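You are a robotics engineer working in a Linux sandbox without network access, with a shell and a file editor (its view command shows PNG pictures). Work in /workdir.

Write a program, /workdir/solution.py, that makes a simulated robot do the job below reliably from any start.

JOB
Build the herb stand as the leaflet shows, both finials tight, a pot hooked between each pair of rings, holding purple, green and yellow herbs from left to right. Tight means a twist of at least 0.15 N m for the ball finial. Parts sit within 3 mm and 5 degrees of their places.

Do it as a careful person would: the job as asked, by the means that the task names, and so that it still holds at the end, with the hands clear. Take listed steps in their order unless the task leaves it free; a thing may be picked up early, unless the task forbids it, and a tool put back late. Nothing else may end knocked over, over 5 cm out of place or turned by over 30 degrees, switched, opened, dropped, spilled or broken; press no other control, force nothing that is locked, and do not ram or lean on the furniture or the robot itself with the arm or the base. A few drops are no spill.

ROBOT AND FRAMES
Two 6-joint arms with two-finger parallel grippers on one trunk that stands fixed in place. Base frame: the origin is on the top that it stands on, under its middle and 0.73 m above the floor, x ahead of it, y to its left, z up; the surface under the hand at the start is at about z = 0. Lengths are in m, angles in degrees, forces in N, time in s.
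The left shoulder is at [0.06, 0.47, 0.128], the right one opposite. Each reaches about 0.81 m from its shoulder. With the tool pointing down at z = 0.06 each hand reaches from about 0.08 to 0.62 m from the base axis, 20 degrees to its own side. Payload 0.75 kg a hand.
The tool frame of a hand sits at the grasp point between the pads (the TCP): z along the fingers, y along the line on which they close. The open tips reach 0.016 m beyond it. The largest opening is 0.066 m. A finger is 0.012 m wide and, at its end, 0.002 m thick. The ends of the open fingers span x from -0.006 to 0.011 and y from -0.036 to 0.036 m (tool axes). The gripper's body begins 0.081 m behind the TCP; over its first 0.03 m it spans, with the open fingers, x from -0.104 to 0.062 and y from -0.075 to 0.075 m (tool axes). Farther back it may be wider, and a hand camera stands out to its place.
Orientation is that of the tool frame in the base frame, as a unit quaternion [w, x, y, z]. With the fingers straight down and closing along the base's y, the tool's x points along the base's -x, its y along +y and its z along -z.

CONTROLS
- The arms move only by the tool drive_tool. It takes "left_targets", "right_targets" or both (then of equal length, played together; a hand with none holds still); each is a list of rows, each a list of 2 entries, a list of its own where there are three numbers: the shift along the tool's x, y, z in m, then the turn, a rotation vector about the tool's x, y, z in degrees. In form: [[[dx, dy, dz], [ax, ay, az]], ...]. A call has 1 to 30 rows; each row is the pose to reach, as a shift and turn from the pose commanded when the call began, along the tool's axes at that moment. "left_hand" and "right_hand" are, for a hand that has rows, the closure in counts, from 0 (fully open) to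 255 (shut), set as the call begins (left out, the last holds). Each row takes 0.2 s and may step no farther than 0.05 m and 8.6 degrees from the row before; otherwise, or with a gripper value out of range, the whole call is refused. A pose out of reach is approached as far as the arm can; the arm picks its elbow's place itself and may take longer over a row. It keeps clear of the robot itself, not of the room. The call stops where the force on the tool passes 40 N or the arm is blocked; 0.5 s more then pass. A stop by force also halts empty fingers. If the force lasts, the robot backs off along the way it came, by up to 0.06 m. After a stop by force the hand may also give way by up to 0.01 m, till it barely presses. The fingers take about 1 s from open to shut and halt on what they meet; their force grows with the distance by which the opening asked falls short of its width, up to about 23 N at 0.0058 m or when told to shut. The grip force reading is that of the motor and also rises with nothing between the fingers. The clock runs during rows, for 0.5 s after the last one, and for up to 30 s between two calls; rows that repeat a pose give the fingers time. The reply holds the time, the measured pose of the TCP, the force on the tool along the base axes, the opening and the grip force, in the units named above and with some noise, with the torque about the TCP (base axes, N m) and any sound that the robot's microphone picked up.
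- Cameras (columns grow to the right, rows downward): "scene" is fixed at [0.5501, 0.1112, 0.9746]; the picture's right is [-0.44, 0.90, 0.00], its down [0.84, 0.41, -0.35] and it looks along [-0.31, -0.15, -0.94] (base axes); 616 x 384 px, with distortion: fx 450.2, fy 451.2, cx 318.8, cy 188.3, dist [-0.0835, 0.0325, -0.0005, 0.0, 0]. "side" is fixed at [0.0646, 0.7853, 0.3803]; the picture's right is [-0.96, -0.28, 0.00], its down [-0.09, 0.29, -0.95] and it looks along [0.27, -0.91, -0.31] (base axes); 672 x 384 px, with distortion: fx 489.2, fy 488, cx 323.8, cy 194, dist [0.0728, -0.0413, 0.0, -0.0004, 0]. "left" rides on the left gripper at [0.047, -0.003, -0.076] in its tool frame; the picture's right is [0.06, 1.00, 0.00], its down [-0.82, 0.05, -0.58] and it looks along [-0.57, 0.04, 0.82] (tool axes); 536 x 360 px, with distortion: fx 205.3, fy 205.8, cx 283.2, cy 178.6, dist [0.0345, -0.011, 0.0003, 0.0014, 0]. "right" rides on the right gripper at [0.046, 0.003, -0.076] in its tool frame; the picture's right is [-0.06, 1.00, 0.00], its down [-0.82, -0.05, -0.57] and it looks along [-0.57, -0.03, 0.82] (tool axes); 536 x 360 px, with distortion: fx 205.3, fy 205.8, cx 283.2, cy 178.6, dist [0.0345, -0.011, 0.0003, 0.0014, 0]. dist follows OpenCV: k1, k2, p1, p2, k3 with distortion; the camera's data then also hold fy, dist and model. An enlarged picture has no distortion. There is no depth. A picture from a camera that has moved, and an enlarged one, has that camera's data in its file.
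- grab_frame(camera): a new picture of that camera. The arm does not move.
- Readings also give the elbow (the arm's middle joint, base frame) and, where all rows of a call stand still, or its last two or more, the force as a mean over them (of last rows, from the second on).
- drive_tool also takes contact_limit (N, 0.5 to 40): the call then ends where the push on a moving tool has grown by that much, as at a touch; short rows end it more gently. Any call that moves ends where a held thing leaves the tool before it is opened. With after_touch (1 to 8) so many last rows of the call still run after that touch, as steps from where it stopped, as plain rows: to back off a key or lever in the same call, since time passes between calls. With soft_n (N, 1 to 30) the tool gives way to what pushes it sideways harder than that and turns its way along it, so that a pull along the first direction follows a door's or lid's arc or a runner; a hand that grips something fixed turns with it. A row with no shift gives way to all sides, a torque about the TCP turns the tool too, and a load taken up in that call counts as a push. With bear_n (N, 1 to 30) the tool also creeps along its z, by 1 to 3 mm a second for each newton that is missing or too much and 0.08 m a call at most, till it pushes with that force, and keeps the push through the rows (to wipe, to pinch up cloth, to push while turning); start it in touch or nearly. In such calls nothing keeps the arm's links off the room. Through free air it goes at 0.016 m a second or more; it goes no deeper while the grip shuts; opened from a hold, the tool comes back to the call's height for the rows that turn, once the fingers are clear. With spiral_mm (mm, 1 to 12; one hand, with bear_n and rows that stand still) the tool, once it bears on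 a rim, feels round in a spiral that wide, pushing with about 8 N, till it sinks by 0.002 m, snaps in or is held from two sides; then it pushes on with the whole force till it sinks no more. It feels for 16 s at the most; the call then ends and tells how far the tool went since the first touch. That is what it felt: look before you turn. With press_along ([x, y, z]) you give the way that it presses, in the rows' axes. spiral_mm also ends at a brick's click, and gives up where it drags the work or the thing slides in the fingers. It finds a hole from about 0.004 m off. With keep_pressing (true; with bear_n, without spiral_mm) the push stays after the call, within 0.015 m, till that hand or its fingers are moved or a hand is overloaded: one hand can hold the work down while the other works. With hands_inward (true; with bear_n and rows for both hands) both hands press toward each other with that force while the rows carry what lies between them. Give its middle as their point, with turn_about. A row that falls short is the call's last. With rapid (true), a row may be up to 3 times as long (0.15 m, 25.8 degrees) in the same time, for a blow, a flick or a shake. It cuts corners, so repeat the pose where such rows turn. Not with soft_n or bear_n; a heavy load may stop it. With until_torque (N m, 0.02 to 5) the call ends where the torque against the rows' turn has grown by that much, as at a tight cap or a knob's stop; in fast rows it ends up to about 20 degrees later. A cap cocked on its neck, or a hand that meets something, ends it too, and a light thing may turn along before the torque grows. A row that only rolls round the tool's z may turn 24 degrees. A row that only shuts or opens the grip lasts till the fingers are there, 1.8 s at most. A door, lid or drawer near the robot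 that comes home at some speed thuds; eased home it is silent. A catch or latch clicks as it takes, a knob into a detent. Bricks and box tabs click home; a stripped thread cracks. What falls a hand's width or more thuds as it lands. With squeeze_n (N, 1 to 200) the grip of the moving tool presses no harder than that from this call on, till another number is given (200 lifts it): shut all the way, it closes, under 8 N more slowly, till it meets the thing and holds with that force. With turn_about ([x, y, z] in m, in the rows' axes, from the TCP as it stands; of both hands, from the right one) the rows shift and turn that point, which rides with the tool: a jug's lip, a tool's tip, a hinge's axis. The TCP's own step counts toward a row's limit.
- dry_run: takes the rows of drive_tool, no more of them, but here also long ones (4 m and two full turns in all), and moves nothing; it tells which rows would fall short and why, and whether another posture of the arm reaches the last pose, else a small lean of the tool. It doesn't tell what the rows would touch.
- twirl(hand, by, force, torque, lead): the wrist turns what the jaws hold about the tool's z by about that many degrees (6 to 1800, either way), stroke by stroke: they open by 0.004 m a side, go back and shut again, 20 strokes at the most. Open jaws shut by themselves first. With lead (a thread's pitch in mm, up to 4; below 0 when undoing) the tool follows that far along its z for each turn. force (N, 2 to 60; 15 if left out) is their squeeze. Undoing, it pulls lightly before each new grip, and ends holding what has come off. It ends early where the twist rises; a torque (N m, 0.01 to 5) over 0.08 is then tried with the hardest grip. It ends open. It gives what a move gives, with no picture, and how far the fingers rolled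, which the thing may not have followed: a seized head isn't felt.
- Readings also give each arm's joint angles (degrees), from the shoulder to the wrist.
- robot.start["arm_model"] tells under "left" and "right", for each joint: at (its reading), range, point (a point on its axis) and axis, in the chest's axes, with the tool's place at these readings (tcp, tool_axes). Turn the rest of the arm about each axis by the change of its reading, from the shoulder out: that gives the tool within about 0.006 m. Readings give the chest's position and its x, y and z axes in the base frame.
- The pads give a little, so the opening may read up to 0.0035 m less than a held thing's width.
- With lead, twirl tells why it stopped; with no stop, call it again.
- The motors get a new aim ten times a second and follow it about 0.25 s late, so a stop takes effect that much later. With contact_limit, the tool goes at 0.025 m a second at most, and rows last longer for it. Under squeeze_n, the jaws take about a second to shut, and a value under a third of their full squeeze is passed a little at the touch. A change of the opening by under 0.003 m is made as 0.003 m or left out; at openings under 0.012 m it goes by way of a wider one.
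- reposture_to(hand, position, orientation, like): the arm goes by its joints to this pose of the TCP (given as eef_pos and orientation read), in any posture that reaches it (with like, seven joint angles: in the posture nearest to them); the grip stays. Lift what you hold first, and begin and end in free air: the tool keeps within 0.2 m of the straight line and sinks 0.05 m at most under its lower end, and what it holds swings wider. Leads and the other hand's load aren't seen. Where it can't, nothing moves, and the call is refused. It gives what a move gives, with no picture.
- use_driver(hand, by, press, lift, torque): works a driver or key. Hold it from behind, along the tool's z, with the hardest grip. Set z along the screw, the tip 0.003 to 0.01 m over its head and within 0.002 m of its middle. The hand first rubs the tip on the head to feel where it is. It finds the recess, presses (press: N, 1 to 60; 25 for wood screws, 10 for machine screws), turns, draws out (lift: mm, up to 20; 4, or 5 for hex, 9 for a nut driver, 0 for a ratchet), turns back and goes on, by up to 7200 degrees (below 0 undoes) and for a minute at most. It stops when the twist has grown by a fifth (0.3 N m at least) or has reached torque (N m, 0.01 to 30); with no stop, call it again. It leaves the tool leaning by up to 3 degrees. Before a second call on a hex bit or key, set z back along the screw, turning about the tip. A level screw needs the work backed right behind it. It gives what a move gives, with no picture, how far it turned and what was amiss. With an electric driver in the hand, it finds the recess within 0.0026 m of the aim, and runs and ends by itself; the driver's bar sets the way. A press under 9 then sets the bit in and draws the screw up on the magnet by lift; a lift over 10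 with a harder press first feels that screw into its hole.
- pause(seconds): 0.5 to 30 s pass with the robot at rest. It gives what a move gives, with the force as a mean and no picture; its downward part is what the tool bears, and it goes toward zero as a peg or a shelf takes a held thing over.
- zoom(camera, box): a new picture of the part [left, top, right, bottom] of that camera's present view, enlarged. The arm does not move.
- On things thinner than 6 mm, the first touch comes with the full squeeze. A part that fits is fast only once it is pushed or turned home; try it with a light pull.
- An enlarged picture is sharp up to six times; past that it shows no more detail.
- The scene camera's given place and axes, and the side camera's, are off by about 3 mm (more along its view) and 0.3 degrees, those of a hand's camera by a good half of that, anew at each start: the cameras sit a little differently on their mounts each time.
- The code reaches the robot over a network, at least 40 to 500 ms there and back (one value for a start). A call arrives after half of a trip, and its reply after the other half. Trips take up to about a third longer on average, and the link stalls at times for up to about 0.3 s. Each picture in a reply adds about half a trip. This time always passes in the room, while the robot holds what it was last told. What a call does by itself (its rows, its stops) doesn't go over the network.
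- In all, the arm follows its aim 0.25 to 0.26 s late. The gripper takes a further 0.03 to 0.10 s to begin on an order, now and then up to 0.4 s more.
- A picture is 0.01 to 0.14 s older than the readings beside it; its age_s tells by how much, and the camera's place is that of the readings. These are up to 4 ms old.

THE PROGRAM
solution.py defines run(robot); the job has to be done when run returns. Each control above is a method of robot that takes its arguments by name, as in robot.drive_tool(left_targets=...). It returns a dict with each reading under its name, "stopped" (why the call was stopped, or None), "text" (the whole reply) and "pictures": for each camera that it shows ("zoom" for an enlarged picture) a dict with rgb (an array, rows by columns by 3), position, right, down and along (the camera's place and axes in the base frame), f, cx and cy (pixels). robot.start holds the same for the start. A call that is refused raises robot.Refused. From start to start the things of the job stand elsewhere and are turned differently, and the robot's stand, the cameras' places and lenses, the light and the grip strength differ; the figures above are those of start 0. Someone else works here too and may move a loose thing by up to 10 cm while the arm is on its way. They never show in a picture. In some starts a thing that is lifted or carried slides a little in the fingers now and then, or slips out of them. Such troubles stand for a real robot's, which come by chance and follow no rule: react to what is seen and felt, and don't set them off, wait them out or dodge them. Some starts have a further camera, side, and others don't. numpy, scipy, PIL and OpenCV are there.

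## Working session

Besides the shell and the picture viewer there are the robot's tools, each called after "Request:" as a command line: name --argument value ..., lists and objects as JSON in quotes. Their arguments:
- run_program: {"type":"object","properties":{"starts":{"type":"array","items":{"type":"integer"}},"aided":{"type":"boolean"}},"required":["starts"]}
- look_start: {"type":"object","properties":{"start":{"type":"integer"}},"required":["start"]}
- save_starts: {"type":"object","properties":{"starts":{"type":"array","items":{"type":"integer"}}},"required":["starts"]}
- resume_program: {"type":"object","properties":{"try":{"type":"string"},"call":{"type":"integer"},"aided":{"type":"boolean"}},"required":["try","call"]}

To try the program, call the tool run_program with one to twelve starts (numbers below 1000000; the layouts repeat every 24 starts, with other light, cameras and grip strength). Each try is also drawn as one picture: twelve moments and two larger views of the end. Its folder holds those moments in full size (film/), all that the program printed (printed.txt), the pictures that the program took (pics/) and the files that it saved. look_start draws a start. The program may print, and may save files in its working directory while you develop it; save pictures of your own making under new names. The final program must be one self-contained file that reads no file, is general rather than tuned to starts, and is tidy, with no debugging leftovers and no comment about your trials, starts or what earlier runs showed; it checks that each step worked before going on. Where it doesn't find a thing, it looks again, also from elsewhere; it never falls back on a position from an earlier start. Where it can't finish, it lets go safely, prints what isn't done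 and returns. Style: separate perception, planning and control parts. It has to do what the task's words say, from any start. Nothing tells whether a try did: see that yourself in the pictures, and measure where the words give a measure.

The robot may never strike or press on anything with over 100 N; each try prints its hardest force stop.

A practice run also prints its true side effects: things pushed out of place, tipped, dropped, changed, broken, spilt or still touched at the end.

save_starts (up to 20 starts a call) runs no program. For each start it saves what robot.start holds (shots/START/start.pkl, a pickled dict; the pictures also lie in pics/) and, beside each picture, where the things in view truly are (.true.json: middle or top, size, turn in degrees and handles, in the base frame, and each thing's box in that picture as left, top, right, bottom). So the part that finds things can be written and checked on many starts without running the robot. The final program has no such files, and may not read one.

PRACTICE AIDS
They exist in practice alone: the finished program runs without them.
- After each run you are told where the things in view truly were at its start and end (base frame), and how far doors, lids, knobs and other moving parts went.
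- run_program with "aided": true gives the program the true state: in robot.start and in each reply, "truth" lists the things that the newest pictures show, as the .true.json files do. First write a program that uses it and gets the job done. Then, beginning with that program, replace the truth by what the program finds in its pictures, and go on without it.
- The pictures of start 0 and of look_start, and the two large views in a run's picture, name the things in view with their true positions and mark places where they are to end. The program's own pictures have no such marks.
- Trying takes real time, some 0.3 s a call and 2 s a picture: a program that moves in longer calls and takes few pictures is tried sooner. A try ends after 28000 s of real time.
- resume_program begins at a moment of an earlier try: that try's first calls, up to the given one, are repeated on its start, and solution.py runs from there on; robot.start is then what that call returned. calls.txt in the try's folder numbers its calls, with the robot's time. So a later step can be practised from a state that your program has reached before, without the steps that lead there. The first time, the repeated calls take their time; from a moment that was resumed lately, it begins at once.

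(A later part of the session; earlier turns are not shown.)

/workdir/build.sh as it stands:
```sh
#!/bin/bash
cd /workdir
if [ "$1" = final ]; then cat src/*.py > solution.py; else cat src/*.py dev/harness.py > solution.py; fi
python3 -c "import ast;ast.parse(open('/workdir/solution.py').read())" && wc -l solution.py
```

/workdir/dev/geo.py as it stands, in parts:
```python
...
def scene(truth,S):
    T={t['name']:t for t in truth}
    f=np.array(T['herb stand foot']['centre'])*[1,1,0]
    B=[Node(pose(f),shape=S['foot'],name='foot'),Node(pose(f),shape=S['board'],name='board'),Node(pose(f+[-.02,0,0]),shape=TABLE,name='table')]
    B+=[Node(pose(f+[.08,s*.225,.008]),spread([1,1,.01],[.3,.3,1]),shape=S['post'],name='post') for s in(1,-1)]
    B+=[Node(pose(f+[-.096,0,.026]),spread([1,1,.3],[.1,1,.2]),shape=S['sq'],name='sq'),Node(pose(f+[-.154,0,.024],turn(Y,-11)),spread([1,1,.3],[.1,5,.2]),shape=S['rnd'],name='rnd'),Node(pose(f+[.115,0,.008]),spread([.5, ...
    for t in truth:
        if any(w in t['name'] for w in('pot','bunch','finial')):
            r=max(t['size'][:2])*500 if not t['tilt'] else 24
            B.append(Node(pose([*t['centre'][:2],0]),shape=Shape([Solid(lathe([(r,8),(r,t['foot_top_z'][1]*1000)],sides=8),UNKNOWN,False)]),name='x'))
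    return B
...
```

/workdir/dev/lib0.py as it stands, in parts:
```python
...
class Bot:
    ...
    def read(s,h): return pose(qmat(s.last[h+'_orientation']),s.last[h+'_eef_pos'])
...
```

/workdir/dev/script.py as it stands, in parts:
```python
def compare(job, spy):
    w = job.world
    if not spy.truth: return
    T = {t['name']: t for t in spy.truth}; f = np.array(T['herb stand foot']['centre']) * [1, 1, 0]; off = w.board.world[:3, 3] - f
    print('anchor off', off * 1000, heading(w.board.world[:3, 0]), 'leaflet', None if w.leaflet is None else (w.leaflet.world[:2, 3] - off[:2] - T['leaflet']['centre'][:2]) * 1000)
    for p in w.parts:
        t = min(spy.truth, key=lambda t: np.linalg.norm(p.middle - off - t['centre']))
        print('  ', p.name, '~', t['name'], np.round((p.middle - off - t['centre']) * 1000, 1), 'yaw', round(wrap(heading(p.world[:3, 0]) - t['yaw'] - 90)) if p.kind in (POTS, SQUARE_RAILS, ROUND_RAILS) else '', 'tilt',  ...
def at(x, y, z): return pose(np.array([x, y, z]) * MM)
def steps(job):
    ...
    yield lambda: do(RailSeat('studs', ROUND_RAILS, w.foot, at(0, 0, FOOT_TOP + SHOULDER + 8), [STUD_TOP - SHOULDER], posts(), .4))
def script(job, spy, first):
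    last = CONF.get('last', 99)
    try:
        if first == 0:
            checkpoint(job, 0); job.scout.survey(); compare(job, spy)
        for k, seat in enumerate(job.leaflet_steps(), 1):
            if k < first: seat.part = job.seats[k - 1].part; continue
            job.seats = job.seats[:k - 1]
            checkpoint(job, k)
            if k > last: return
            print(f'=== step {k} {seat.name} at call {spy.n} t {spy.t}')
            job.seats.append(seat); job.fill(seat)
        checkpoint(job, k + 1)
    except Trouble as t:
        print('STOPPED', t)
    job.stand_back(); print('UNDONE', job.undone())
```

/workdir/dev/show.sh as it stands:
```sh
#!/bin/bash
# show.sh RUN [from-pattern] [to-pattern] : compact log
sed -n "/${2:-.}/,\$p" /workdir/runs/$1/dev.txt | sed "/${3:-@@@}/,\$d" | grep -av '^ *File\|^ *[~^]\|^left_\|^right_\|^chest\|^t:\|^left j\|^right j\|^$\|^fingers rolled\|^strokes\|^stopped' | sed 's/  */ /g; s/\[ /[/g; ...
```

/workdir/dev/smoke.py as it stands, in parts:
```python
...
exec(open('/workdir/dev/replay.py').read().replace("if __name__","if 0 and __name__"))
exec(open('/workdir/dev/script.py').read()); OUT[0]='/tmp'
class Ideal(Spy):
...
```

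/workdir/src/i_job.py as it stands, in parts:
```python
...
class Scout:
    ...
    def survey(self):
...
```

```bash
cd /workdir; cat src/g_plan.py
```

```text
# ======================================================================================
# Planning: room to move, grasps, and ways
# ======================================================================================

BLADE_SKIN = Shape([Solid(BLADE, BLACK)]).skin(7 * MM)
FINGER_SKIN = np.concatenate([BLADE_SKIN, Shape([hidden(KNUCKLE)]).skin(16 * MM)])
PALM_SKIN = PALM.skin(28 * MM)
ROOMY, RUNG = 0.03, 0.015


def box_distance(points, low, high):
    return np.linalg.norm(np.maximum(np.maximum(low - points, points - high), 0), axis=-1)


def clearance(points, radii, bodies, most=ROOMY):
    """For each set of balls, the least distance to any of the bodies, up to a limit."""
    flat, radii = points.reshape(-1, 3), np.broadcast_to(radii, points.shape[:-1]).ravel()
    gap = np.full(len(flat), most)
    for body in bodies:
        radius = radii + body.margin
        world, reach = body.world, most + radius.max()
        corners = apply(world, body.shape.points)
        low, high = corners.min(0) - reach, corners.max(0) + reach
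        near = np.flatnonzero(flat[:, 2] < high[2])
        near = near[np.all((flat[near] > low) & (flat[near] < high), 1)]
        local = apply(inverse(world), flat[near])
        for solid in body.shape.solids if len(near) else ():
            rough = box_distance(local, solid.low, solid.high)
            close = rough - radius[near] < gap[near]
            depth = (local[close] @ solid.planes[:, :3].T + solid.planes[:, 3]).max(1)
            which = near[close]
            gap[which] = np.minimum(gap[which], np.where(depth > 0, np.maximum(depth, rough[close]), depth) - radius[which])
    return gap.reshape(points.shape[:-1]).min(-1)


def arm_balls(limb, q, gap, load=None):
    """Balls that cover the arm for each set of joint readings; their radii hold the safety margins."""
    finger = FINGER_SKIN + Y * gap / 2
    points = np.concatenate([finger, finger * [1, -1, 1], PALM_SKIN] + ([] if load is None else [load]))
    radii = np.interp(points[:, 2], [-0.09, -0.04, 0.01], [0.010, 0.005, 0.001])
    radii[len(points) - (0 if load is None else len(load)):] = 0
    tool = limb.true_pose(q)
    points = points @ np.swapaxes(tool[:, :3, :3], 1, 2) + tool[:, None, :3, 3]
    elbow, wrist = limb.elbow_and_wrist(q)
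    forearm = elbow[:, None] + np.linspace(0, 1, 6)[:, None] * (wrist - elbow)[:, None]
    return np.concatenate([points, forearm], 1), np.concatenate([radii, [0.078, 0.06, 0.055, 0.055, 0.055, 0.055]])


def line(a, b, step=0.01):
    """Poses on the straight way from one pose to another, the first left out."""
    distance, angle = apart(a, b)
    count, twist = max(1, math.ceil(distance / step), math.ceil(angle / 4)), twist_to(a, b)
    return np.array([nudge(a, twist * (k + 1) / count) for k in range(count)])


def standoff(kind, grasp):
    """How far the tool has to draw back from a grasp for its fingers to be well clear of the thing."""
    points = apply(inverse(grasp.tool), kind.skin)
    return FINGER_TIP + 0.02 - points[np.abs(points[:, 0]) < 0.035, 2].min()


class Place:
    """A pose for a part, with the shifts from it by which the part comes in or goes out."""

    def __init__(self, at, way=(Z * 0.03,), upright_tool=False):
        self.at, self.way, self.upright_tool = at, list(way), upright_tool


class Seat:
    """Where a part belongs: a pose in the axes of another thing.

    Its gates are the heights over that pose at which the part passes an opening, each with the
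    aim that this takes (both in mm). Its mates are the parts that have those openings. A part
    is through a gate when it has sunk past it by the entry depth.
    """

    entry = 0.003

    def __init__(self, name, kind, base, at, gates, mates=(), colour=None):
        self.name, self.kind, self.base, self.local = name, kind, base, pose(np.array(at) * MM)
        self.gates, self.mates, self.colour = np.array(gates) * MM, list(mates), colour
        self.top = self.gates[0, 0] + 0.014
        self.part, self.spin = None, np.eye(4)

    def where(self):
        return self.base.world @ self.local

    def shift(self, height):
        """From the seat to where the part is at a height on its way in."""
        return Z * height

    def above(self, height):
        return shifted(self.where() @ self.spin, self.shift(height))

    def height(self, part):
        """How far each of a part's key points is over its place."""
        return (apply(part.world, part.kind.keys) - apply(self.above(0), part.kind.keys))[:, 2]

    def holds(self, part):
        """Whether a part sits in its place; a herb's ragged outline allows only a rougher measure."""
        distance = np.linalg.norm(part.middle - apply(self.above(0), part.shape.middle))
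        angle = angle_between(part.world[:3, 2], self.where()[:3, 2]) if part.kind.round else apart(part.world, self.above(0))[1]
        return max(distance / 0.003, angle / 5) < (3 if part.kind is HERBS else 1)

    def place(self):
        return Place(self.where(), [self.shift(self.top), self.shift(self.top / 2)], self.kind is FINIALS)


class RailSeat(Seat):
    """A rail's place: across the tops of the posts."""

    def where(self):
        a, b = (apply(post.world, Z * (SHOULDER + 10) * MM) * [1, 1, 0] for post in self.mates)
        return pose((a + b) / 2, turn(Z, heading(a - b) - 90)) @ self.local


class StudSeat(Seat):
    """A finial's place: upright under the top of a post's stud."""

    entry = 0.0015

    def where(self):
        return pose(apply(self.base.world, Z * STUD_TOP * MM)) @ self.local


class HookSeat(Seat):
    """A pot's place on the round rail. The pot comes from the robot's side and meets the rail with the flare of its hook."""

    def where(self):
        return pose(self.base.world[:3, 3], turn(Z, wrap(heading(self.base.world[:3, 1]) - 90, 180))) @ self.local

    def shift(self, height):
        return Z * height - self.where()[:3, 0] * np.interp(height, [0.004, 0.012, 0.024, 0.031], [0, 0.0014, 0.0014, 0.012])


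class Planner:
    """Chooses hands, grasps and ways. It shuns the hands and grasps that are listed as failures."""

    def __init__(self, world):
        self.world, self.failures = world, []

    def obstacles(self, hand, but=(), other_arm=True):
        world = self.world
        others = world.limbs[OTHER[hand]].bodies if other_arm else []
        return world.things(list(but) + [world.limbs[hand].held]) + [world.walls] + others

    def room(self, hand, tools, gap, obstacles, most=0.012):
        """For each tool pose, the joints' slack in degrees and the clearance, which is below zero if out of reach."""
        limb = self.world.limbs[hand]
        q = limb.joints_for(tools)
        slack, clear = limb.kin.slack(q), np.full(len(q), -1.0)
        if np.any(slack > 0):
            clear[slack > 0] = clearance(*arm_balls(limb, q[slack > 0], gap), obstacles, most)
        return slack, clear

    def rate(self, part, place, hands=HANDS, grasps=None, spare=1.0):
        """The merit of holding a part at a place, for each hand and grasp, with the best of its symmetric turns.

        With less to spare, poses nearer to the joints' limits and to other things will do.
        """
        kind, rated = part.kind, {}
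        for hand in hands:
            obstacles = self.obstacles(hand, [part], other_arm=False)
            for grasp in grasps or kind.grasps:
                tools = place.at @ kind.spins @ grasp.tool
                tilt = np.arccos(np.clip(-tools[:, 2, 2], -1, 1)) / DEG
                left = np.flatnonzero((tilt < (5 if place.upright_tool else 78 - 10 * spare)) & (np.abs(tools[:, 2, 1]) < 0.45))
                merit = -(tilt / 45) ** 2 - grasp.cost - (self.world.limbs[hand].joints_for(tools)[:, 5] / 240) ** 2
                slack, clear = np.full(len(tools), 15.0), np.full(len(tools), 0.012)
                back = standoff(kind, grasp)
                stations = [tools] + [tools @ pose(-Z * d) for d in (back, back / 2)] + [pose(shift) @ tools for shift in place.way]
                for station in stations:
                    if len(left):
                        s, c = self.room(hand, station[left], grasp.opening, obstacles)
                        slack[left], clear[left] = np.minimum(slack[left], s), np.minimum(clear[left], c)
                        left = left[(s > 2.5 * spare) & (c > 0.003 * (spare - 1))]
                if len(left):
                    merit = merit + slack / 15 + clear / 0.012 - 1.5 * self.failures.count((hand, grasp))
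                    best = left[np.argmax(merit[left])]
                    rated[hand, grasp] = (merit[best], kind.spins[best])
        return rated

    def spin_for(self, hand, place):
        """The best symmetric turn at a place for the part that a hand holds, as it now lies in the fingers; None if none will do."""
        part = self.world.limbs[hand].held
        hold = copy.copy(part.grasp)
        hold.tool = inverse(part.local)
        return self.rate(part, place, [hand], [hold], spare=0).get((hand, hold), (None, None))[1]

    def free_spots(self, part):
        """Places where a part can be put down for a new grasp, those with the most room first."""
        world, kind, spots = self.world, part.kind, []
        others = [b for b in world.things([part]) if b is not world.table]
        for x, y in itertools.product((-0.145, -0.12, -0.1, -0.22, 0.11), np.arange(-0.3, 0.31, 0.05)):
            at = apply(world.board.world, (x, y, 0))
            floors = {world.floor(at + 0.04 * d, kind) for d in (X, -X, Y, -Y)}
            if len(floors) == 1:
                at[2] = floors.pop()
                low = clearance((at + Z * 0.012 + lathe([(24, 0)], sides=10) * MM)[None], 0.0, others, 0.004)[0]
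                around = clearance((at + Z * 0.15)[None, None], 0.0, [b for b in others if b is not world.board], 0.3)[0]
                wide = clearance((at + Z * 0.04)[None, None], 0.0, [b for b in others if b is not world.board], 0.15)[0]
                if low > 0.0035 and wide > 0.055:
                    spots.append((wide + 0.5 * around - 0.15 * abs(y), at))
        kept = []
        for _, at in sorted(spots, key=lambda s: -s[0]):
            if all(np.linalg.norm(at - other) > 0.06 for other in kept):
                kept.append(at)
        return kept[:4]

    def relays(self, part, rest):
        kind = part.kind
        yaws = [0] if kind.round and rest[2, 2] > 0.9 else range(0, 360, 45)
        for at, yaw in itertools.product(self.free_spots(part), yaws):
            turned = pose(rotation=turn(Z, yaw)) @ rest
            yield Place(shifted(turned, at - apply(turned, kind.shape.middle) * [1, 1, 0]))

    def resting_places(self, part):
        """Where a held part can be set aside: a rail on its bearers, other parts on a free spot."""
        if part.kind in RAILS:
            for x in (-0.154, -0.096, -0.125):
                place = self.world.board.world @ pose((x, 0, BEARER_TOP * MM + 0.006))
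                if clearance(apply(place, part.kind.skin)[None], 0.0, self.world.loose())[0] > 0.01:
                    yield Place(place)
        else:
            for rest in part.kind.rests:
                yield from self.relays(part, rest)

    def route(self, part, start, goal):
        """The first leg of the best way for a part: hand, grasp, and the place to bring it to.

        Where no one grasp serves at both ends, the part is put down on the way, twice at the most.
        """
        def link(a, b):
            return max(((a[key][0] + b[key][0], key) for key in a if key in b), key=lambda m: m[0], default=None)

        here, there = self.rate(part, start), self.rate(part, goal)
        direct = link(here, there)
        if direct or not here or not there:
            return (*direct[1], goal) if direct else None
        upright = [(place, self.rate(part, place)) for place in self.relays(part, part.kind.rests[0])]
        upright = [(place, rated, link(rated, there)[0]) for place, rated in upright if link(rated, there)]
        legs = [(link(here, rated), rest, place) for place, rated, rest in upright if link(here, rated)]
        if not legs and start.at[2, 2] < 0.5:
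            for place in self.relays(part, min(part.kind.rests, key=lambda r: abs(r[2, 2] - start.at[2, 2]))):
                rated = self.rate(part, place)
                onward = [link(rated, second)[0] for _, second, _ in upright if link(rated, second)]
                if onward and link(here, rated):
                    legs.append((link(here, rated), max(onward), place))
        if not legs:
            return None
        first, _, place = max(legs, key=lambda leg: leg[0][0] + leg[1])
        return (*first[1], place)

    def vantages(self, hand, points, but=()):
        """Tool poses, best first, from which a free hand sees some points well, and across the other hand's view."""
        world, target, tools = self.world, points.mean(0), []
        limb, other = world.limbs[hand], world.limbs[OTHER[hand]]
        for yaw, away, slope, aside in itertools.product(range(0, 360, 15), (0.17, 0.22, 0.28), (28, 42), (28, 42)):
            axes = pointing_down(yaw, aside + slope - 90)
            tools.append(pose(target - turn(Z, yaw) @ turn(Y, slope) @ X * away - axes @ limb.camera.local[:3, 3], axes))
        tools = np.array(tools)
        slack, clear = self.room(hand, tools, WIDEST, self.obstacles(hand), 0.02)
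        screens = [b for b in world.things([world.foot, world.board, world.table, *but]) + other.bodies]
        rated = []
        for tool in tools[(slack > 4) & (clear > 0.018)]:
            eye = apply(tool, limb.camera.local[:3, 3])
            seen = np.mean(cast(eye, unit(points - eye), screens)[0] > np.linalg.norm(points - eye, axis=1))
            across = abs(math.sin((heading(target - eye) - heading(target - other.camera.world[:3, 3])) * DEG))
            rated.append((2 * seen + 0.6 * across - 3 * np.linalg.norm(target - eye) - (limb.joints_for(tool)[5] / 200) ** 2, tool))
        return [tool for _, tool in sorted(rated, key=lambda r: -r[0])]

    def ladder(self, limb, end, clear_of):
        """Joint readings that rise from a tool pose as far as there is room: straight up, or aslant where that gets higher."""
        outward, best = unit((end[:3, 3] - limb.kin.shoulder) * [1, 1, 0]), []
        heights = np.arange(0, 0.3, RUNG)
        for slant in (0 * outward, -0.6 * outward, 0.8 * outward, np.cross(Z, outward), np.cross(outward, Z)):
            rungs = limb.joints_for(np.array([shifted(end, (Z + slant) * h) for h in heights]))
            clear = clear_of(rungs)
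            least = np.minimum(clear[0] - 0.002 + 0.1 * heights, 0.01) if slant.any() else min(clear[0] - 0.002, 0.002)
            count = 1 + int(np.cumprod(((limb.kin.slack(rungs) > 0) & (clear > least))[1:]).sum())
            if not len(best) or count > len(best) + 2:
                best = rungs[:count]
            if end[2, 3] + RUNG * len(best) > 0.27:
                break
        return best

    def way_to(self, hand, goal, gap, but=()):
        """Joint readings that lead to a tool pose: up, across and down, as low as leaves room. None if there is no way."""
        limb = self.world.limbs[hand]
        obstacles, start = self.obstacles(hand, but), limb.hand.world
        load = None if limb.held is None else apply(limb.held.local, limb.held.kind.skin)

        def clear_of(q):
            return clearance(*arm_balls(limb, q, gap, load), obstacles)

        ends = [self.ladder(limb, end, clear_of) for end in (start, goal)]
        if limb.kin.slack(ends[1][0]) < 0 or clear_of(ends[1][:1])[0] < -0.004:
            return None
        best, best_clear = None, 0.002
        for height in np.arange(min(start[2, 3], goal[2, 3]), max(start[2, 3], goal[2, 3]) + 0.25, 2 * RUNG):
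            up, down = (rungs[:max(1, round((height - end[2, 3]) / RUNG) + 1)] for rungs, end in zip(ends, (start, goal)))
            for via in ([], [np.r_[up[-1][0], -8, 75, 0, 100, up[-1][5]], np.r_[down[-1][0], -8, 75, 0, 100, down[-1][5]]]):
                corners = [up[-1], *via, down[-1]]
                across = np.concatenate([np.linspace(a, b, 2 + int(np.max(np.abs(b - a) / [1.5, 1.5, 1.5, 4, 4, 6])))
                                         for a, b in zip(corners, corners[1:])])
                clear = clear_of(across).min()
                clear = min(clear, 0.01 + clear / 4) if via else clear
                if clear > best_clear:
                    best, best_clear = [up, across, down[::-1]], clear
                if clear >= 0.02:
                    return best
        return best
```

```bash
cd /workdir; python3 - <<'E'
t=open('dev/script.py').read()
a=t.index('def at(x, y, z)'); b=t.index('def script(')
open('dev/script.py','w').write(t[:a]+t[b:])
E
./build.sh; python3 -m pyflakes solution.py 2>/dev/null | head; cat src/d_world.py
```

```text
2270 solution.py

class Node:
    """A pose to be estimated: a hand, a camera or a thing, perhaps riding on another."""

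    margin = 0.0

    def __init__(self, local, cov=None, parent=None, shape=None):
        self.local, self.cov, self.parent, self.shape = local.copy(), cov, parent, shape

    @property
    def world(self):
        return self.local if self.parent is None else self.parent.world @ self.local

    def put(self, world):
        self.local = world if self.parent is None else inverse(self.parent.world) @ world

    def chain(self):
        return [self] + (self.parent.chain() if self.parent else [])

    def doubt(self, frame, shift_mm, turn_deg):
        """Sets the uncertainty, given along and about the axes of some frame in the world."""
        t = inverse(self.world) @ frame
        carry = np.block([[t[:3, :3], np.cross(t[:3, 3], t[:3, :3].T).T], [np.zeros((3, 3)), t[:3, :3]]])
        self.cov = carry @ spread(shift_mm, turn_deg) @ carry.T


class Part(Node):
    """A part of the kit. It rides on a hand while it is held, and on the foot once it is fitted."""

    def __init__(self, kind, local):
        super().__init__(local, shape=kind.shape)
        self.kind, self.colour, self.bloom, self.grasp = kind, None, None, None

    @property
    def name(self):
        return f"{self.colour} {self.kind.name}" if self.colour else self.kind.name

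    @property
    def middle(self):
        return apply(self.world, self.shape.middle)

    def corners(self, margin=0.012):
        """The corners of a box round the part, in the world."""
        half = (self.shape.high - self.shape.low) / 2 + margin
        return apply(self.world, self.shape.middle + half * box(0, 0, 1, 1, -1, 1))

    def ride_on(self, parent):
        world, self.parent = self.world, parent
        self.put(world)

    def doubt_in_hand(self, scale=1.0):
        """Uncertainty of a held thing: it may have slid and turned between the pads."""
        loose = 0.7 if self.kind in (POSTS, PLATES, *RAILS) else 2.0
        self.doubt(self.parent.world @ pose(self.grasp.point), np.array([1.5, 0.5 * loose, 1.5]) * scale, np.array([loose, 3, loose]) * scale)
        if self.kind is ROUND_RAILS:
            self.cov[4, 4] += (3 * DEG * scale) ** 2
        if self.kind.round:
            self.cov[5] = self.cov[:, 5] = 0

    def doubt_on_floor(self, shift_mm, turn_deg, rocking=1.0):
        """Uncertainty of a thing at rest: it may have slid and turned, but hardly risen or tipped."""
        self.doubt(pose(self.middle), (shift_mm, shift_mm, 0.3 * rocking), (0.3 * rocking, 0.3 * rocking, turn_deg))
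        if self.kind is ROUND_RAILS:
            self.cov[4, 4] += (6 * DEG) ** 2
        if self.kind.round:
            self.cov[5] = self.cov[:, 5] = 0


def camera_pose(picture):
    u, _, vt = np.linalg.svd(np.column_stack([picture["right"], picture["down"], picture["along"]]))
    return pose(picture["position"], u @ vt)


def tool_pose(reply, hand):
    w, x, y, z = reply[f"{hand}_orientation"]
    return pose(reply[f"{hand}_eef_pos"], Rotation.from_quat([x, y, z, w]).as_matrix())


class Limb:
    """Where an arm truly is. Its readings are corrected by errors that are learnt from its camera.

    The errors are an offset for each joint, a shift of the base, a shift of the tool, and a
    small rest that holds only near the posture in which it was seen.
    """

    PRIOR = np.concatenate([[1.2, 0.6, 0.6, 3.0, 1.8, 2.2], np.array([7, 7, 2, 1, 1, 1]) * MM,
                            np.full(3, 0.8 * MM), np.full(3, 0.16 * DEG)])

    def __init__(self, name, start):
        self.name = name
        self.kin = Kinematics(start["arm_model"][name], start["chest position"])
        self.error, self.cov = np.zeros(18), np.diag(self.PRIOR ** 2)
        self.read = tool_pose(start, name)
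        self.given_mount = inverse(self.read) @ camera_pose(start["pictures"][name])
        self.mount_count = 1
        self.hand = Node(self.read, shape=PALM)
        self.camera = Node(self.given_mount, spread((1.1, 1.1, 2.5), 0.15), self.hand)
        self.fingers = {s: Node(np.eye(4), parent=self.hand, shape=FINGERS[s]) for s in BOTH}
        self.links = [Node(np.eye(4), shape=UPPER_ARM), Node(np.eye(4), shape=FOREARM)]
        for body in self.bodies:
            body.margin = 0.025
        self.held = None
        self.note(self.read, start[f"{name}_finger_gap"])

    @property
    def bodies(self):
        return [self.hand, *self.fingers.values(), *self.links]

    def note(self, read, gap=None):
        """Takes in new readings."""
        distance, angle = apart(self.read, read)
        fade = np.ones(18)
        fade[12:] = math.exp(-distance / 0.25 - angle / 50)
        self.error, self.cov = self.error * fade, self.cov * np.outer(fade, fade) + np.diag((1 - fade ** 2) * self.PRIOR ** 2)
        self.read, self.q = read, self.kin.solve(read)
        if gap is not None:
            self.gap = gap
        self._refresh()

    def note_camera(self, given):
        """Takes in the place that a picture gives for the camera, which is finer and newer than the readings."""
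        if self.mount_count < 25:
            self.mount_count += 1
            self.given_mount = nudge(self.given_mount, twist_to(self.given_mount, inverse(self.read) @ given) / self.mount_count)
        self.note(given @ inverse(self.given_mount))

    def _offset(self, error):
        return nudge(pose(error[9:12]), error[12:])

    def true_pose(self, q, error=None):
        """The true tool pose for joint readings (one set or many)."""
        error = self.error if error is None else error
        return pose(error[6:9]) @ self.kin.forward(q + error[:6]) @ self._offset(error)

    def joints_for(self, tool):
        """The joint readings at which the tool truly has this pose (one or many)."""
        return self.kin.solve(pose(-self.error[6:9]) @ tool @ inverse(self._offset(self.error))) - self.error[:6]

    def elbow_and_wrist(self, q):
        elbow, wrist, _ = self.kin.links(q + self.error[:6])
        return elbow + self.error[6:9], wrist + self.error[6:9]

    def _refresh(self):
        self.hand.local = self.true_pose(self.q)
        steps = np.diag(self.PRIOR * 1e-3)
        self.gain = np.array([twist_to(self.hand.local, self.true_pose(self.q, self.error + s)) / s.sum() for s in steps]).T
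        self.hand.cov = self.gain @ self.cov @ self.gain.T + spread(0.15, 0.03)
        for s, finger in self.fingers.items():
            finger.local = pose(Y * s * self.gap / 2)
        joints = [self.kin.shoulder + self.error[6:9], *self.elbow_and_wrist(self.q)]
        across = unit(np.cross(Z, joints[2] - joints[0]))
        for link, a, b in zip(self.links, joints, joints[1:]):
            link.local = pose(a, np.column_stack([np.cross(across, unit(b - a)), across, unit(b - a)]))

    def learn(self, seen, cov):
        """Takes in the hand's pose as fitted to a picture, with the covariance that is left."""
        self._refresh()
        weight = self.cov @ self.gain.T @ np.linalg.inv(self.hand.cov)
        self.error = self.error + weight @ twist_to(self.hand.local, seen)
        self.cov = self.cov - weight @ (self.hand.cov - cov) @ weight.T
        self.error[12:] += twist_to(self.true_pose(self.q), seen)
        self._refresh()


def cast(origin, rays, bodies):
    """Distance to, and tone of, the first thing that each ray meets."""
    best = np.full(len(rays), np.inf)
    tone = np.full(len(rays), PALE)
    for body in bodies:
        back = inverse(body.world)
        o, d = apply(back, origin), rays @ back[:3, :3].T
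        shape = body.shape
        to = shape.centres - o
        along = d @ to.T
        near = (np.sum(to * to, 1) - along ** 2 < shape.radii ** 2) & (along > -shape.radii)
        for k in np.flatnonzero(near.any(0)):
            which = np.flatnonzero(near[:, k])
            planes = shape.solids[k].planes
            slope = d[which] @ planes[:, :3].T
            slope[np.abs(slope) < 1e-12] = 1e-12
            t = -(planes[:, :3] @ o + planes[:, 3]) / slope
            enter = np.where(slope < 0, t, -np.inf).max(1)
            leave = np.where(slope > 0, t, np.inf).min(1)
            hit = (enter < leave) & (enter > 0) & (enter < best[which])
            best[which[hit]] = enter[hit]
            tone[which[hit]] = shape.solids[k].tone
    return best, tone


class World:
    """What is known to stand where. The work board, once found, anchors all other places."""

    def __init__(self, start):
        self.limbs = {hand: Limb(hand, start) for hand in HANDS}
        self.table, self.plinths = Node(np.eye(4), shape=TABLE), Node(np.eye(4), shape=PLINTHS)
        self.walls = Node(np.eye(4), shape=WALLS)
        self.board = self.foot = self.leaflet = None
        self.parts = []

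    def things(self, but=()):
        """The table and all that is on it, or in a hand."""
        known = [self.table, self.plinths, self.board, self.foot, self.leaflet] + self.parts
        return [b for b in known if b is not None and b not in but]

    def bodies(self, but=()):
        return self.things(but) + [b for limb in self.limbs.values() for b in limb.bodies]

    def of_kind(self, kind):
        return [p for p in self.parts if p.kind is kind]

    def loose(self):
        return [p for p in self.parts if p.parent is None]

    def floor(self, point, kind):
        """The height of what a thing of this kind rests on at that place."""
        if self.board is None:
            return BOARD_TOP * MM
        for body, top in ((self.foot, FOOT_TOP), (self.board, BOARD_TOP)):
            x, y, _ = at = apply(inverse(body.world), point)
            slab = body.shape.solids[0]
            if np.all(at[:2] > slab.low[:2] - 0.008) and np.all(at[:2] < slab.high[:2] + 0.008):
                on_bearers = kind in RAILS and -0.172 < x < -0.078 and abs(y) < 0.1
                return (BEARER_TOP - 1.5 if on_bearers else top) * MM
        return 0.0
```

Request:
run_program --starts '[0,7]' --aided true

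```text
start 0: the program ran to its end; ended at 57 s after 28 calls; force stops 0; side effects: none; picture: runs/023_start0/film.png
truly, at the start (base frame, m): name plate middle [0.425, 0.017, 0.026], turned -90.0 degrees; square post middle [0.39, -0.208, 0.086], turned -90.0 degrees; square rail middle [0.214, 0.017, 0.026], turned -90.0 degrees; hanging pot middle [0.37, 0.321, 0.049], turned -69.0 degrees; round rail middle [0.156, 0.017, 0.024], turned -90.0 degrees; purple lavender bunch middle [0.142, -0.242, 0.06], turned 77.0 degrees; yellow camomile bunch middle [0.403, -0.287, 0.06], turned -136.0 degrees; hanging pot middle [0.261, 0.337, 0.049], turned -90.0 degrees; green basil bunch middle [0.229, -0.338, 0.06], turned -76.0 degrees; square post middle [0.39, 0.242, 0.086], turned -90.0 degrees; hanging pot middle [0.216, 0.242, 0.049], turned -90.0 degrees; ball finial middle [0.316, 0.257, 0.021], turned 81.0 degrees; ball finial middle [0.31, -0.208, 0.027], turned -90.0 degrees; herb stand foot middle [0.31, 0.017, 0.032], turned -90.0 degrees; white work board middle [0.29, 0.017, 0.017], turned -90.0 degrees; leaflet middle [0.59, -0.017, 0.133], turned -90.0 degrees
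truly, at the end (base frame, m): name plate middle [0.425, 0.017, 0.026], turned -90.0 degrees; square post middle [0.39, -0.208, 0.086], turned -90.0 degrees; square rail middle [0.214, 0.017, 0.026], turned -90.0 degrees; hanging pot middle [0.37, 0.321, 0.049], turned -69.0 degrees; round rail middle [0.156, 0.017, 0.024], turned -90.0 degrees; purple lavender bunch middle [0.142, -0.242, 0.06], turned 77.0 degrees; yellow camomile bunch middle [0.403, -0.287, 0.06], turned -136.0 degrees; hanging pot middle [0.261, 0.337, 0.049], turned -90.0 degrees; green basil bunch middle [0.229, -0.338, 0.06], turned -76.0 degrees; square post middle [0.39, 0.242, 0.086], turned -90.0 degrees; hanging pot middle [0.216, 0.242, 0.049], turned -90.0 degrees; ball finial middle [0.316, 0.257, 0.021], turned 81.0 degrees; ball finial middle [0.31, -0.208, 0.027], turned -90.0 degrees

start 7: the program ran to its end; ended at 67 s after 29 calls; force stops 0; side effects: none; picture: runs/023_start7/film.png
truly, at the start (base frame, m): name plate middle [0.425, 0.017, 0.026], turned -90.0 degrees; square post middle [0.39, -0.208, 0.086], turned -90.0 degrees; square rail middle [0.214, 0.017, 0.026], turned -90.0 degrees; hanging pot middle [0.374, 0.318, 0.049], turned 25.0 degrees; round rail middle [0.156, 0.017, 0.024], turned -90.0 degrees; purple lavender bunch middle [0.438, -0.283, 0.06], turned 9.0 degrees; yellow camomile bunch middle [0.206, -0.287, 0.06], turned -158.0 degrees; hanging pot middle [0.261, 0.337, 0.049], turned -90.0 degrees; green basil bunch middle [0.035, -0.272, 0.022], turned -85.0 degrees; square post middle [0.39, 0.242, 0.086], turned -90.0 degrees; hanging pot middle [0.216, 0.242, 0.049], turned -90.0 degrees; ball finial middle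 [0.31, 0.242, 0.027], turned -90.0 degrees; ball finial middle [0.31, -0.208, 0.027], turned -90.0 degrees; herb stand foot middle [0.31, 0.017, 0.032], turned -90.0 degrees; white work board middle [0.29, 0.017, 0.017], turned -90.0 degrees; leaflet middle [0.563, -0.018, 0.133], turned -91.0 degrees
truly, at the end (base frame, m): name plate middle [0.425, 0.017, 0.026], turned -90.0 degrees; square post middle [0.39, -0.208, 0.086], turned -90.0 degrees; square rail middle [0.214, 0.017, 0.026], turned -90.0 degrees; hanging pot middle [0.374, 0.318, 0.049], turned 25.0 degrees; round rail middle [0.156, 0.017, 0.024], turned -90.0 degrees; purple lavender bunch middle [0.438, -0.283, 0.06], turned 9.0 degrees; yellow camomile bunch middle [0.206, -0.287, 0.06], turned -158.0 degrees; hanging pot middle [0.261, 0.337, 0.049], turned -90.0 degrees; green basil bunch middle [0.035, -0.272, 0.022], turned -85.0 degrees; square post middle [0.39, 0.242, 0.086], turned -90.0 degrees; hanging pot middle [0.216, 0.242, 0.049], turned -90.0 degrees; ball finial middle [0.31, 0.242, 0.027], turned -90.0 degrees; ball finial middle [0.31, -0.208, 0.027], turned -90.0 degrees
```

```bash
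cd /workdir; tail -32 runs/023_start0/dev.txt | cut -c1-200
```

```text
   [9] recognise round rail 0.91 [152.  16.  25.] tilt 13 head -0
   [10] recognise square rail 0.98 [210.  16.  25.] tilt 1 head 0
   [11] recognise pot 0.77 [257. 336.  49.] tilt 0 head -0
   [12] recognise pot 0.82 [212. 241.  49.] tilt 0 head -0
   [13] recognise pot 0.82 [367. 320.  48.] tilt 0 head 20
   [14] recognise herb 0.96 [ 138. -243.   60.] tilt 1 head -0
   [15] recognise herb 0.92 [ 225. -339.   60.] tilt 1 head -0
   [16] recognise herb 0.95 [ 399. -288.   60.] tilt 0 head -0
   [17] recognise finial 0.96 [312. 256.  22.] tilt 87 head 180
   [18] recognise finial 0.94 [ 306. -209.   26.] tilt 0 head -0
   [20] look l d5.0/3.75 marks 0.93
   [22] look l d0.5/0.09 marks 0.92
   [25] look r d8.3/2.89 marks 0.96
   [27] look r d1.6/0.22 marks 0.89
Traceback (most recent call last):
  File "solution.py", line 2262, in run
    script(job, spy, first)
    ~~~~~~^^^^^^^^^^^^^^^^^
  File "<string>", line 13, in script
  File "<string>", line 4, in compare
KeyError: 'herb stand foot'
calls 28 t 56.9 real 71 {'drive_tool': 15, 'grab_frame': 8, 'zoom': 18}
```

```bash
cd /workdir; python3 - <<'E'
t=open('dev/script.py').read()
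t=t.replace("    if not spy.truth: return\n","    truth = spy.start.get('truth')\n    if not truth: return\n").replace("in spy.truth}","in truth}").replace("min(spy.truth,","min(truth,")
t=t.replace("job.scout.survey(); compare(job, spy)","job.scout.survey()\n            with contextlib.suppress(Exception): compare(job, spy)")
open('dev/script.py','w').write(t)
E
cat dev/script.py; ./build.sh; cat dev/replay.py
```

```text
def compare(job, spy):
    w = job.world
    truth = spy.start.get('truth')
    if not truth: return
    T = {t['name']: t for t in truth}; f = np.array(T['herb stand foot']['centre']) * [1, 1, 0]; off = w.board.world[:3, 3] - f
    print('anchor off', off * 1000, heading(w.board.world[:3, 0]), 'leaflet', None if w.leaflet is None else (w.leaflet.world[:2, 3] - off[:2] - T['leaflet']['centre'][:2]) * 1000)
    for p in w.parts:
        t = min(truth, key=lambda t: np.linalg.norm(p.middle - off - t['centre']))
        print('  ', p.name, '~', t['name'], np.round((p.middle - off - t['centre']) * 1000, 1), 'yaw', round(wrap(heading(p.world[:3, 0]) - t['yaw'] - 90)) if p.kind in (POTS, SQUARE_RAILS, ROUND_RAILS) else '', 'tilt', round(angle_between(p.world[:3, 2], Z)), t['tilt'], {k: round(v, 2) for k, v in (getattr(p, 'bloom', None) or {}).items()} or '')
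def script(job, spy, first):
    last = CONF.get('last', 99)
    try:
        if first == 0:
            checkpoint(job, 0); job.scout.survey()
            with contextlib.suppress(Exception): compare(job, spy)
        for k, seat in enumerate(job.leaflet_steps(), 1):
            if k < first: seat.part = job.seats[k - 1].part; continue
            job.seats = job.seats[:k - 1]
            checkpoint(job, k)
            if k > last: return
            print(f'=== step {k} {seat.name} at call {spy.n} t {spy.t}')
            job.seats.append(seat); job.fill(seat)
        checkpoint(job, k + 1)
    except Trouble as t:
        print('STOPPED', t)
    job.stand_back(); print('UNDONE', job.undone())
2270 solution.py
"""replay.py RUN [checkpoint number]: runs the current code on the recorded replies"""
import sys,glob,os,shutil
for f in sorted(glob.glob('/workdir/src/*.py'))+['/workdir/dev/harness.py']: exec(compile(open(f).read(),f,'exec'))
def restore(run_,k):
    rp=Replay(pickle.load(open(f'{run_}/log.pkl','rb')),0); SPY[0]=rp
    job,first,rp.n=load(glob.glob(f'{run_}/ck{k:02d}_*.pkl')[0],rp)
    OUT[0]='/workdir/v/rp'; shutil.rmtree(OUT[0],ignore_errors=True); os.makedirs(OUT[0])
    return job,rp,first
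if __name__=='__main__' and len(sys.argv)>1 and 'replay' in sys.argv[0]:
    job,rp,first=restore(sys.argv[1],int(sys.argv[2]))
    if len(sys.argv)>3: CONF['last']=int(sys.argv[3])
    script(job,rp,first)
```

Request:
run_program --starts '[0,7]' --aided true

```text
start 0: the program ran to its end; ended at 421 s after 370 calls; force stops 0; side effects: hr plate is still touched; picture: runs/024_start0/film.png
truly, at the start (base frame, m): name plate middle [0.425, 0.017, 0.026], turned -90.0 degrees; square post middle [0.39, -0.208, 0.086], turned -90.0 degrees; square rail middle [0.214, 0.017, 0.026], turned -90.0 degrees; hanging pot middle [0.37, 0.321, 0.049], turned -69.0 degrees; round rail middle [0.156, 0.017, 0.024], turned -90.0 degrees; purple lavender bunch middle [0.142, -0.242, 0.06], turned 77.0 degrees; yellow camomile bunch middle [0.403, -0.287, 0.06], turned -136.0 degrees; hanging pot middle [0.261, 0.337, 0.049], turned -90.0 degrees; green basil bunch middle [0.229, -0.338, 0.06], turned -76.0 degrees; square post middle [0.39, 0.242, 0.086], turned -90.0 degrees; hanging pot middle [0.216, 0.242, 0.049], turned -90.0 degrees; ball finial middle [0.316, 0.257, 0.021], turned 81.0 degrees; ball finial middle [0.31, -0.208, 0.027], turned -90.0 degrees; herb stand foot middle [0.31, 0.017, 0.032], turned -90.0 degrees; white work board middle [0.29, 0.017, 0.017], turned -90.0 degrees; leaflet middle [0.59, -0.017, 0.133], turned -90.0 degrees
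truly, at the end (base frame, m): name plate middle [0.338, -0.45, 0.284], turned 180.0 degrees; square post middle [0.336, -0.127, 0.106], turned 0.0 degrees; square rail middle [0.214, 0.017, 0.026], turned -90.0 degrees; hanging pot middle [0.37, 0.321, 0.049], turned -69.0 degrees; round rail middle [0.156, 0.017, 0.024], turned -90.0 degrees; purple lavender bunch middle [0.142, -0.242, 0.06], turned 77.0 degrees; yellow camomile bunch middle [0.403, -0.287, 0.06], turned -136.0 degrees; hanging pot middle [0.261, 0.337, 0.049], turned -90.0 degrees; green basil bunch middle [0.229, -0.338, 0.06], turned -76.0 degrees; square post middle [0.336, 0.163, 0.106], turned 180.0 degrees; hanging pot middle [0.216, 0.242, 0.049], turned -90.0 degrees; ball finial middle [0.316, 0.257, 0.021], turned 81.0 degrees; ball finial middle [0.31, -0.208, 0.027], turned -90.0 degrees

start 7: the program ran to its end; ended at 1618 s after 667 calls; force stops 1, the hardest at 44 N; side effects: none; picture: runs/024_start7/film.png
truly, at the start (base frame, m): name plate middle [0.425, 0.017, 0.026], turned -90.0 degrees; square post middle [0.39, -0.208, 0.086], turned -90.0 degrees; square rail middle [0.214, 0.017, 0.026], turned -90.0 degrees; hanging pot middle [0.374, 0.318, 0.049], turned 25.0 degrees; round rail middle [0.156, 0.017, 0.024], turned -90.0 degrees; purple lavender bunch middle [0.438, -0.283, 0.06], turned 9.0 degrees; yellow camomile bunch middle [0.206, -0.287, 0.06], turned -158.0 degrees; hanging pot middle [0.261, 0.337, 0.049], turned -90.0 degrees; green basil bunch middle [0.035, -0.272, 0.022], turned -85.0 degrees; square post middle [0.39, 0.242, 0.086], turned -90.0 degrees; hanging pot middle [0.216, 0.242, 0.049], turned -90.0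 degrees; ball finial middle [0.31, 0.242, 0.027], turned -90.0 degrees; ball finial middle [0.31, -0.208, 0.027], turned -90.0 degrees; herb stand foot middle [0.31, 0.017, 0.032], turned -90.0 degrees; white work board middle [0.29, 0.017, 0.017], turned -90.0 degrees; leaflet middle [0.563, -0.018, 0.133], turned -91.0 degrees
truly, at the end (base frame, m): name plate middle [0.271, 0.016, 0.046], turned -90.0 degrees; square post middle [0.336, -0.128, 0.106], turned 1.0 degrees; square rail middle [0.216, -0.046, 0.024], turned -91.0 degrees; hanging pot middle [0.374, 0.318, 0.049], turned 25.0 degrees; round rail middle [0.156, 0.017, 0.024], turned -90.0 degrees; purple lavender bunch middle [0.438, -0.283, 0.06], turned 9.0 degrees; yellow camomile bunch middle [0.206, -0.287, 0.06], turned -158.0 degrees; hanging pot middle [0.261, 0.337, 0.049], turned -90.0 degrees; green basil bunch middle [0.035, -0.272, 0.022], turned -85.0 degrees; square post middle [0.335, 0.162, 0.106], turned -180.0 degrees; hanging pot middle [0.216, 0.242, 0.049], turned -90.0 degrees; ball finial middle [0.31, 0.242, 0.027], turned -90.0 degrees; ball finial middle [0.31, -0.208, 0.027], turned -90.0 degrees
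```

```bash
cd /workdir; W=220 dev/show.sh 024_start0 "step 1" | head -120
```

```text
=== step 1 post at call 28 t 56.0
 [29] foot [-0.4 0. -0. ] r[-0. -0. 0.] scene says [0.1 0.2 -0. ] r[-0. -0. -0.] 1.00
ROUTE post at [386. 240. 86.] tilt 0: ('left', 4, 'direct')
 [45] l d1.2/0.33 m 0.92 | post 0.90/118 d0.8/0.7 E(-0.3 0.4 0.7 t0/0)
 [48] l d0.3/0.05 m 0.91 | post 0.93/102 d0.5/0.5 E(-0.6 0.2 0.9 t1/0)
 settle 1.6/5.5 -> 0.81/0.8 in 5
 gripped 13.4 22.8
 [56] l d1.0/0.17 m 0.89 | post 0.98/87 d0.8/1.1 E(-1.3 0.0 1.7 t1/0)
 watcher True [-249. -61. 127.]
 [62] l d1.6/0.46 r d1.0/0.20 m 0.89 | post 0.88/243 d0.8/0.7 E(0.5 0.5 1.4 t1/1)
 settle 1.1/0.7 -> 0.39/1.3 in 4
 [71] l d0.8/0.07 r d0.4/0.09 m 0.91 | post 0.90/219 d0.2/0.1 E(1.0 0.8 0.7 t0/0)
 settle 0.8/0.6 -> 0.24/0.9 in 2
 [77] l d0.6/0.04 r d0.2/0.08 m 0.90 | post 0.90/220 d0.0/0.0 E(0.8 0.3 0.3 t0/0)
 sink 8.3 went 4.7 F [1.3, -2.3, 1.4]
 sink 3.0 went 2.5 F [0.9, -2.0, 3.6]
 sink 3.0 went 1.0 F [0.1, -1.0, 7.9]
 [84] l d1.2/0.11 r d0.3/0.09 m 0.91 | post 0.91/197 d1.0/0.8 E(1.3 -0.1 0.2 t0/0)
 gate True [-4.88 -4.9 -4.84 -4.86]
 sink 6.0 went 5.2 F [0.2, 0.2, 7.3]
 [92] l d0.7/0.14 r d0.4/0.07 m 0.95 | post 0.97/240 d0.6/0.6 E(1.0 0.7 -0.1 t0/0)
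 SEATED True [-0.34 0.02 -0.17 -0.33 -0.1 0.49]
=== step 2 post at call 93 t 122.1
 [95] foot [0.4 0.3 0. ] r[0. -0. -0.1] scene says [0.2 0.2 0. ] r[0. -0. -0.] 1.00
ROUTE post at [386. -210. 86.] tilt 0: ('right', 4, 'direct')
 [110] r d0.9/0.18 m 0.86 | post 0.95/132 d0.5/0.4 E(-0.2 0.4 0.3 t0/0)
 [113] r d0.6/0.09 m 0.84 | post 0.91/100 d0.5/0.3 E(-0.6 0.2 0.6 t0/0)
 settle 0.6/5.3 -> 0.51/0.8 in 1
 gripped 13.3 23.3
 [117] r d0.3/0.17 m 0.82 | post 0.99/86 d0.3/0.9 E(-0.6 0.3 1.8 t1/1)
 watcher True [-243. 60. 126.]
 [124] r d1.9/0.43 l d0.8/0.39 m 0.92 | post 0.83/248 d1.0/0.7 E(1.1 0.1 1.1 t1/1)
 settle 1.1/1.3 -> 0.25/1.1 in 7
 [136] r d0.9/0.27 l d0.5/0.03 m 0.91 | post 0.88/216 d0.3/0.1 E(1.0 0.5 0.8 t0/0)
 settle 0.6/0.7 -> 0.34/0.5 in 1
 [141] r d0.7/0.16 l d0.4/0.03 m 0.92 | post 0.86/216 d0.0/0.0 E(0.9 0.3 0.9 t0/0)
 sink 8.8 went 6.0 F [2.6, 4.4, 1.1]
 sink 3.0 went 2.4 F [2.6, 3.7, 1.4]
 [147] r d0.9/0.10 l d0.5/0.03 m 0.94 | post 0.85/194 d0.8/0.2 E(0.9 0.2 0.6 t0/1)
 gate True [-3.56 -3.56 -3.47 -3.46]
 sink 6.0 went 5.5 F [0.6, -1.1, 1.4]
 sink 2.1 went 0.9 F [-0.1, -0.2, 6.1]
 [156] r d1.1/0.07 l d0.4/0.14 m 0.96 | post 0.93/261 d0.4/0.3 E(0.7 0.3 -0.1 t0/0)
 SEATED True [0.25 -0.21 -0.25 0.22 -0. -0.1 ]
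=== step 3 name plate at call 157 t 190.7
 [159] foot [0. -0. 0.] r[-0. -0. 0.1] scene says [0.2 0.3 0. ] r[-0. -0. -0.] 1.00
ROUTE name plate at [421. 15. 26.] tilt 0: ('right', 2, 'direct')
 [173] r d1.4/0.25 m 0.93 | name plate 0.98/126 d1.1/0.2 E(0.2 0.9 -0.6 t0/0)
 [176] r d0.4/0.16 m 0.93 | name plate 0.96/80 d0.1/0.8 E(0.2 0.8 -0.5 t1/0)
 settle 1.9/1.4 -> 0.86/0.4 in 2
 gripped 5.0 23.0
 [181] r d0.5/0.05 m 0.77 | name plate 1.00/70 d0.7/0.4 E(0.0 0.5 -1.0 t1/0)
 watcher True [-194. 48. 101.]
 [187] r d0.8/0.14 l d0.6/0.28 m 0.77 | name plate 0.98/340 d1.0/0.6 E(0.0 -0.0 0.7 t1/1)
 settle 1.6/0.7 -> 0.41/1.3 in 6
 [198] r d0.3/0.27 l d1.0/0.10 m 0.82 | name plate 0.98/197 d0.5/0.2 E(0.7 0.2 0.1 t1/1)
 sink 6.1 went 2.9 F [1.5, 0.1, 2.3]
 sink 3.0 went 2.2 F [-0.8, -2.0, 6.4]
 sink 3.0 went 1.2 F [-0.4, -2.4, 6.9]
 [205] r d0.6/0.24 l d0.5/0.08 m 0.82 | name plate 0.96/204 d0.1/3.8 E(0.2 -0.1 -0.5 t4/4)
 gate False [-7.64 -1.23]
 [210] r d0.5/0.14 l d0.4/0.11 m 0.84 | name plate 0.96/269 d0.2/0.3 E(0.4 0.3 -0.8 t4/4)
 settle 1.7/5.3 -> 0.19/0.1 in 3
 [218] r d0.7/0.24 l d0.8/0.16 m 0.80 | name plate 0.97/223 d0.8/0.1 E(0.6 -0.0 -0.3 t0/0)
 settle 0.7/0.5 -> 0.53/1.9 in 12
 [234] r d0.5/0.16 l d0.4/0.07 m 0.81 | name plate 0.97/196 d0.2/0.1 E(0.6 0.4 0.0 t0/0)
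 settle 0.6/2.1 -> 0.30/1.8 in 6
 [244] r d0.6/0.16 l d0.3/0.06 m 0.82 | name plate 0.96/246 d0.2/0.1 E(0.6 0.7 -0.6 t0/0)
 settle 0.7/1.7 -> 0.19/0.7 in 3
 sink 8.7 went 3.9 F [0.4, 0.9, 2.1]
 sink 3.0 went 2.3 F [0.7, 0.9, 4.8]
 sink 3.0 went 0.4 F [-0.5, -0.7, 7.0]
 [254] r d0.5/0.24 l d0.3/0.07 m 0.79 | name plate 0.88/226 d0.1/1.0 E(-0.0 0.4 -0.7 t1/1)
 gate False [-2.7 -0.67]
 [259] r d0.4/0.17 l d0.1/0.05 m 0.80 | name plate 0.97/247 d0.2/0.2 E(0.0 0.3 -1.0 t1/0)
 settle 1.2/1.5 -> 0.38/1.5 in 7
 [270] r d0.2/0.12 l d0.1/0.04 m 0.81 | name plate 0.98/241 d0.1/0.3 E(0.6 0.8 -0.4 t0/1)
 sink 9.8 went 9.2 F [0.9, -0.9, 6.8]
 [275] r d0.9/0.17 l d0.3/0.04 m 0.80 | name plate 0.97/204 d0.3/3.4 E(0.4 0.7 -0.6 t3/3)
 gate False [-5.9 -1.24]
 [280] r d0.8/0.10 l d0.2/0.06 m 0.81 | name plate 0.98/233 d0.2/0.2 E(0.1 0.2 -0.2 t3/3)
 settle 0.4/2.8 -> 0.26/0.2 in 8
 [292] r d0.7/0.26 l d0.1/0.14 m 0.81 | name plate 0.97/232 d0.3/0.1 E(-0.1 0.3 -0.1 t0/1)
 settle 0.6/0.2 -> 0.30/0.8 in 1
 [297] r d0.8/0.09 l d0.1/0.15 m 0.83 | name plate 0.97/222 d0.3/0.0 E(0.1 0.4 -0.6 t0/1)
 settle 1.0/0.8 -> 0.25/0.7 in 2
 [303] r d0.3/0.21 l d0.1/0.14 m 0.83 | name plate 0.96/219 d0.1/0.0 E(0.6 -0.5 -0.7 t0/0)
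 sink 7.4 went 4.4 F [-0.8, -2.1, 1.1]
 sink 3.0 went 2.0 F [0.2, -0.1, 6.6]
 sink 3.0 went 2.0 F [0.0, -1.8, 8.0]
 [310] r d0.4/0.13 l d0.1/0.15 m 0.83 | name plate 0.97/185 d0.3/4.7 E(0.6 -0.1 -0.0 t5/5)
 gate False [-8.62 -1.31]
 [315] r d0.9/0.07 l d0.3/0.18 m 0.79 | name plate 0.98/303 d0.5/0.6 E(0.4 1.3 -0.8 t5/5)
 settle 2.3/6.9 -> 0.34/0.9 in 5
 [325] r d0.6/0.20 l d0.4/0.13 m 0.82 | name plate 0.97/183 d0.4/0.0 E(-0.2 1.1 0.1 t0/0)
 settle 0.9/0.9 -> 0.66/0.2 in 11
 [340] r d0.5/0.24 l d0.2/0.12 m 0.79 | name plate 0.98/206 d0.2/0.0 E(-0.2 0.1 0.0 t0/0)
 settle 1.0/0.2 -> 0.24/0.8 in 2
 [346] r d0.7/0.12 l d0.1/0.13 m 0.83 | name plate 0.96/192 d0.1/0.1 E(0.4 0.4 -0.3 t0/0)
 settle 0.7/0.9 -> 0.45/1.2 in 12
 sink 9.2 went 6.0 F [0.6, 2.1, 1.1]
 sink 3.0 went 1.3 F [0.0, 2.9, 5.8]
 sink 3.0 went 1.0 F [-0.1, -0.3, 6.6]
 [365] r d0.6/0.21 l d0.1/0.13 m 0.82 | name plate 0.92/184 d0.6/2.4 E(-0.2 0.5 -0.5 t3/2)
 gate False [-4.48 -0.58]
name plate: the name plate would not go in
name plate: there is no place to set the name plate down
name plate: there is no place to set the name plate down
name plate: there is no place to set the name plate down
name plate: there is no place to set the name plate down
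name plate: there is no place to set the name plate down
name plate: there is no place to set the name plate down
name plate: there is no place to set the name plate down
name plate: there is no place to set the name plate down
STOPPED the name plate could not be fitted
there is no place to set the name plate down
there is no place to set the name plate down
there is no place to set the name plate down
UNDONE ('name plate', 'sqrail', 'rrail', 'left finial', 'right finial', 'left pot', 'middle pot', 'right pot', 'purple herb', 'green herb', 'yellow herb')
calls 370 t 421.2 real 511 {'drive_tool': 300, 'grab_frame': 63, 'zoom': 81}
```

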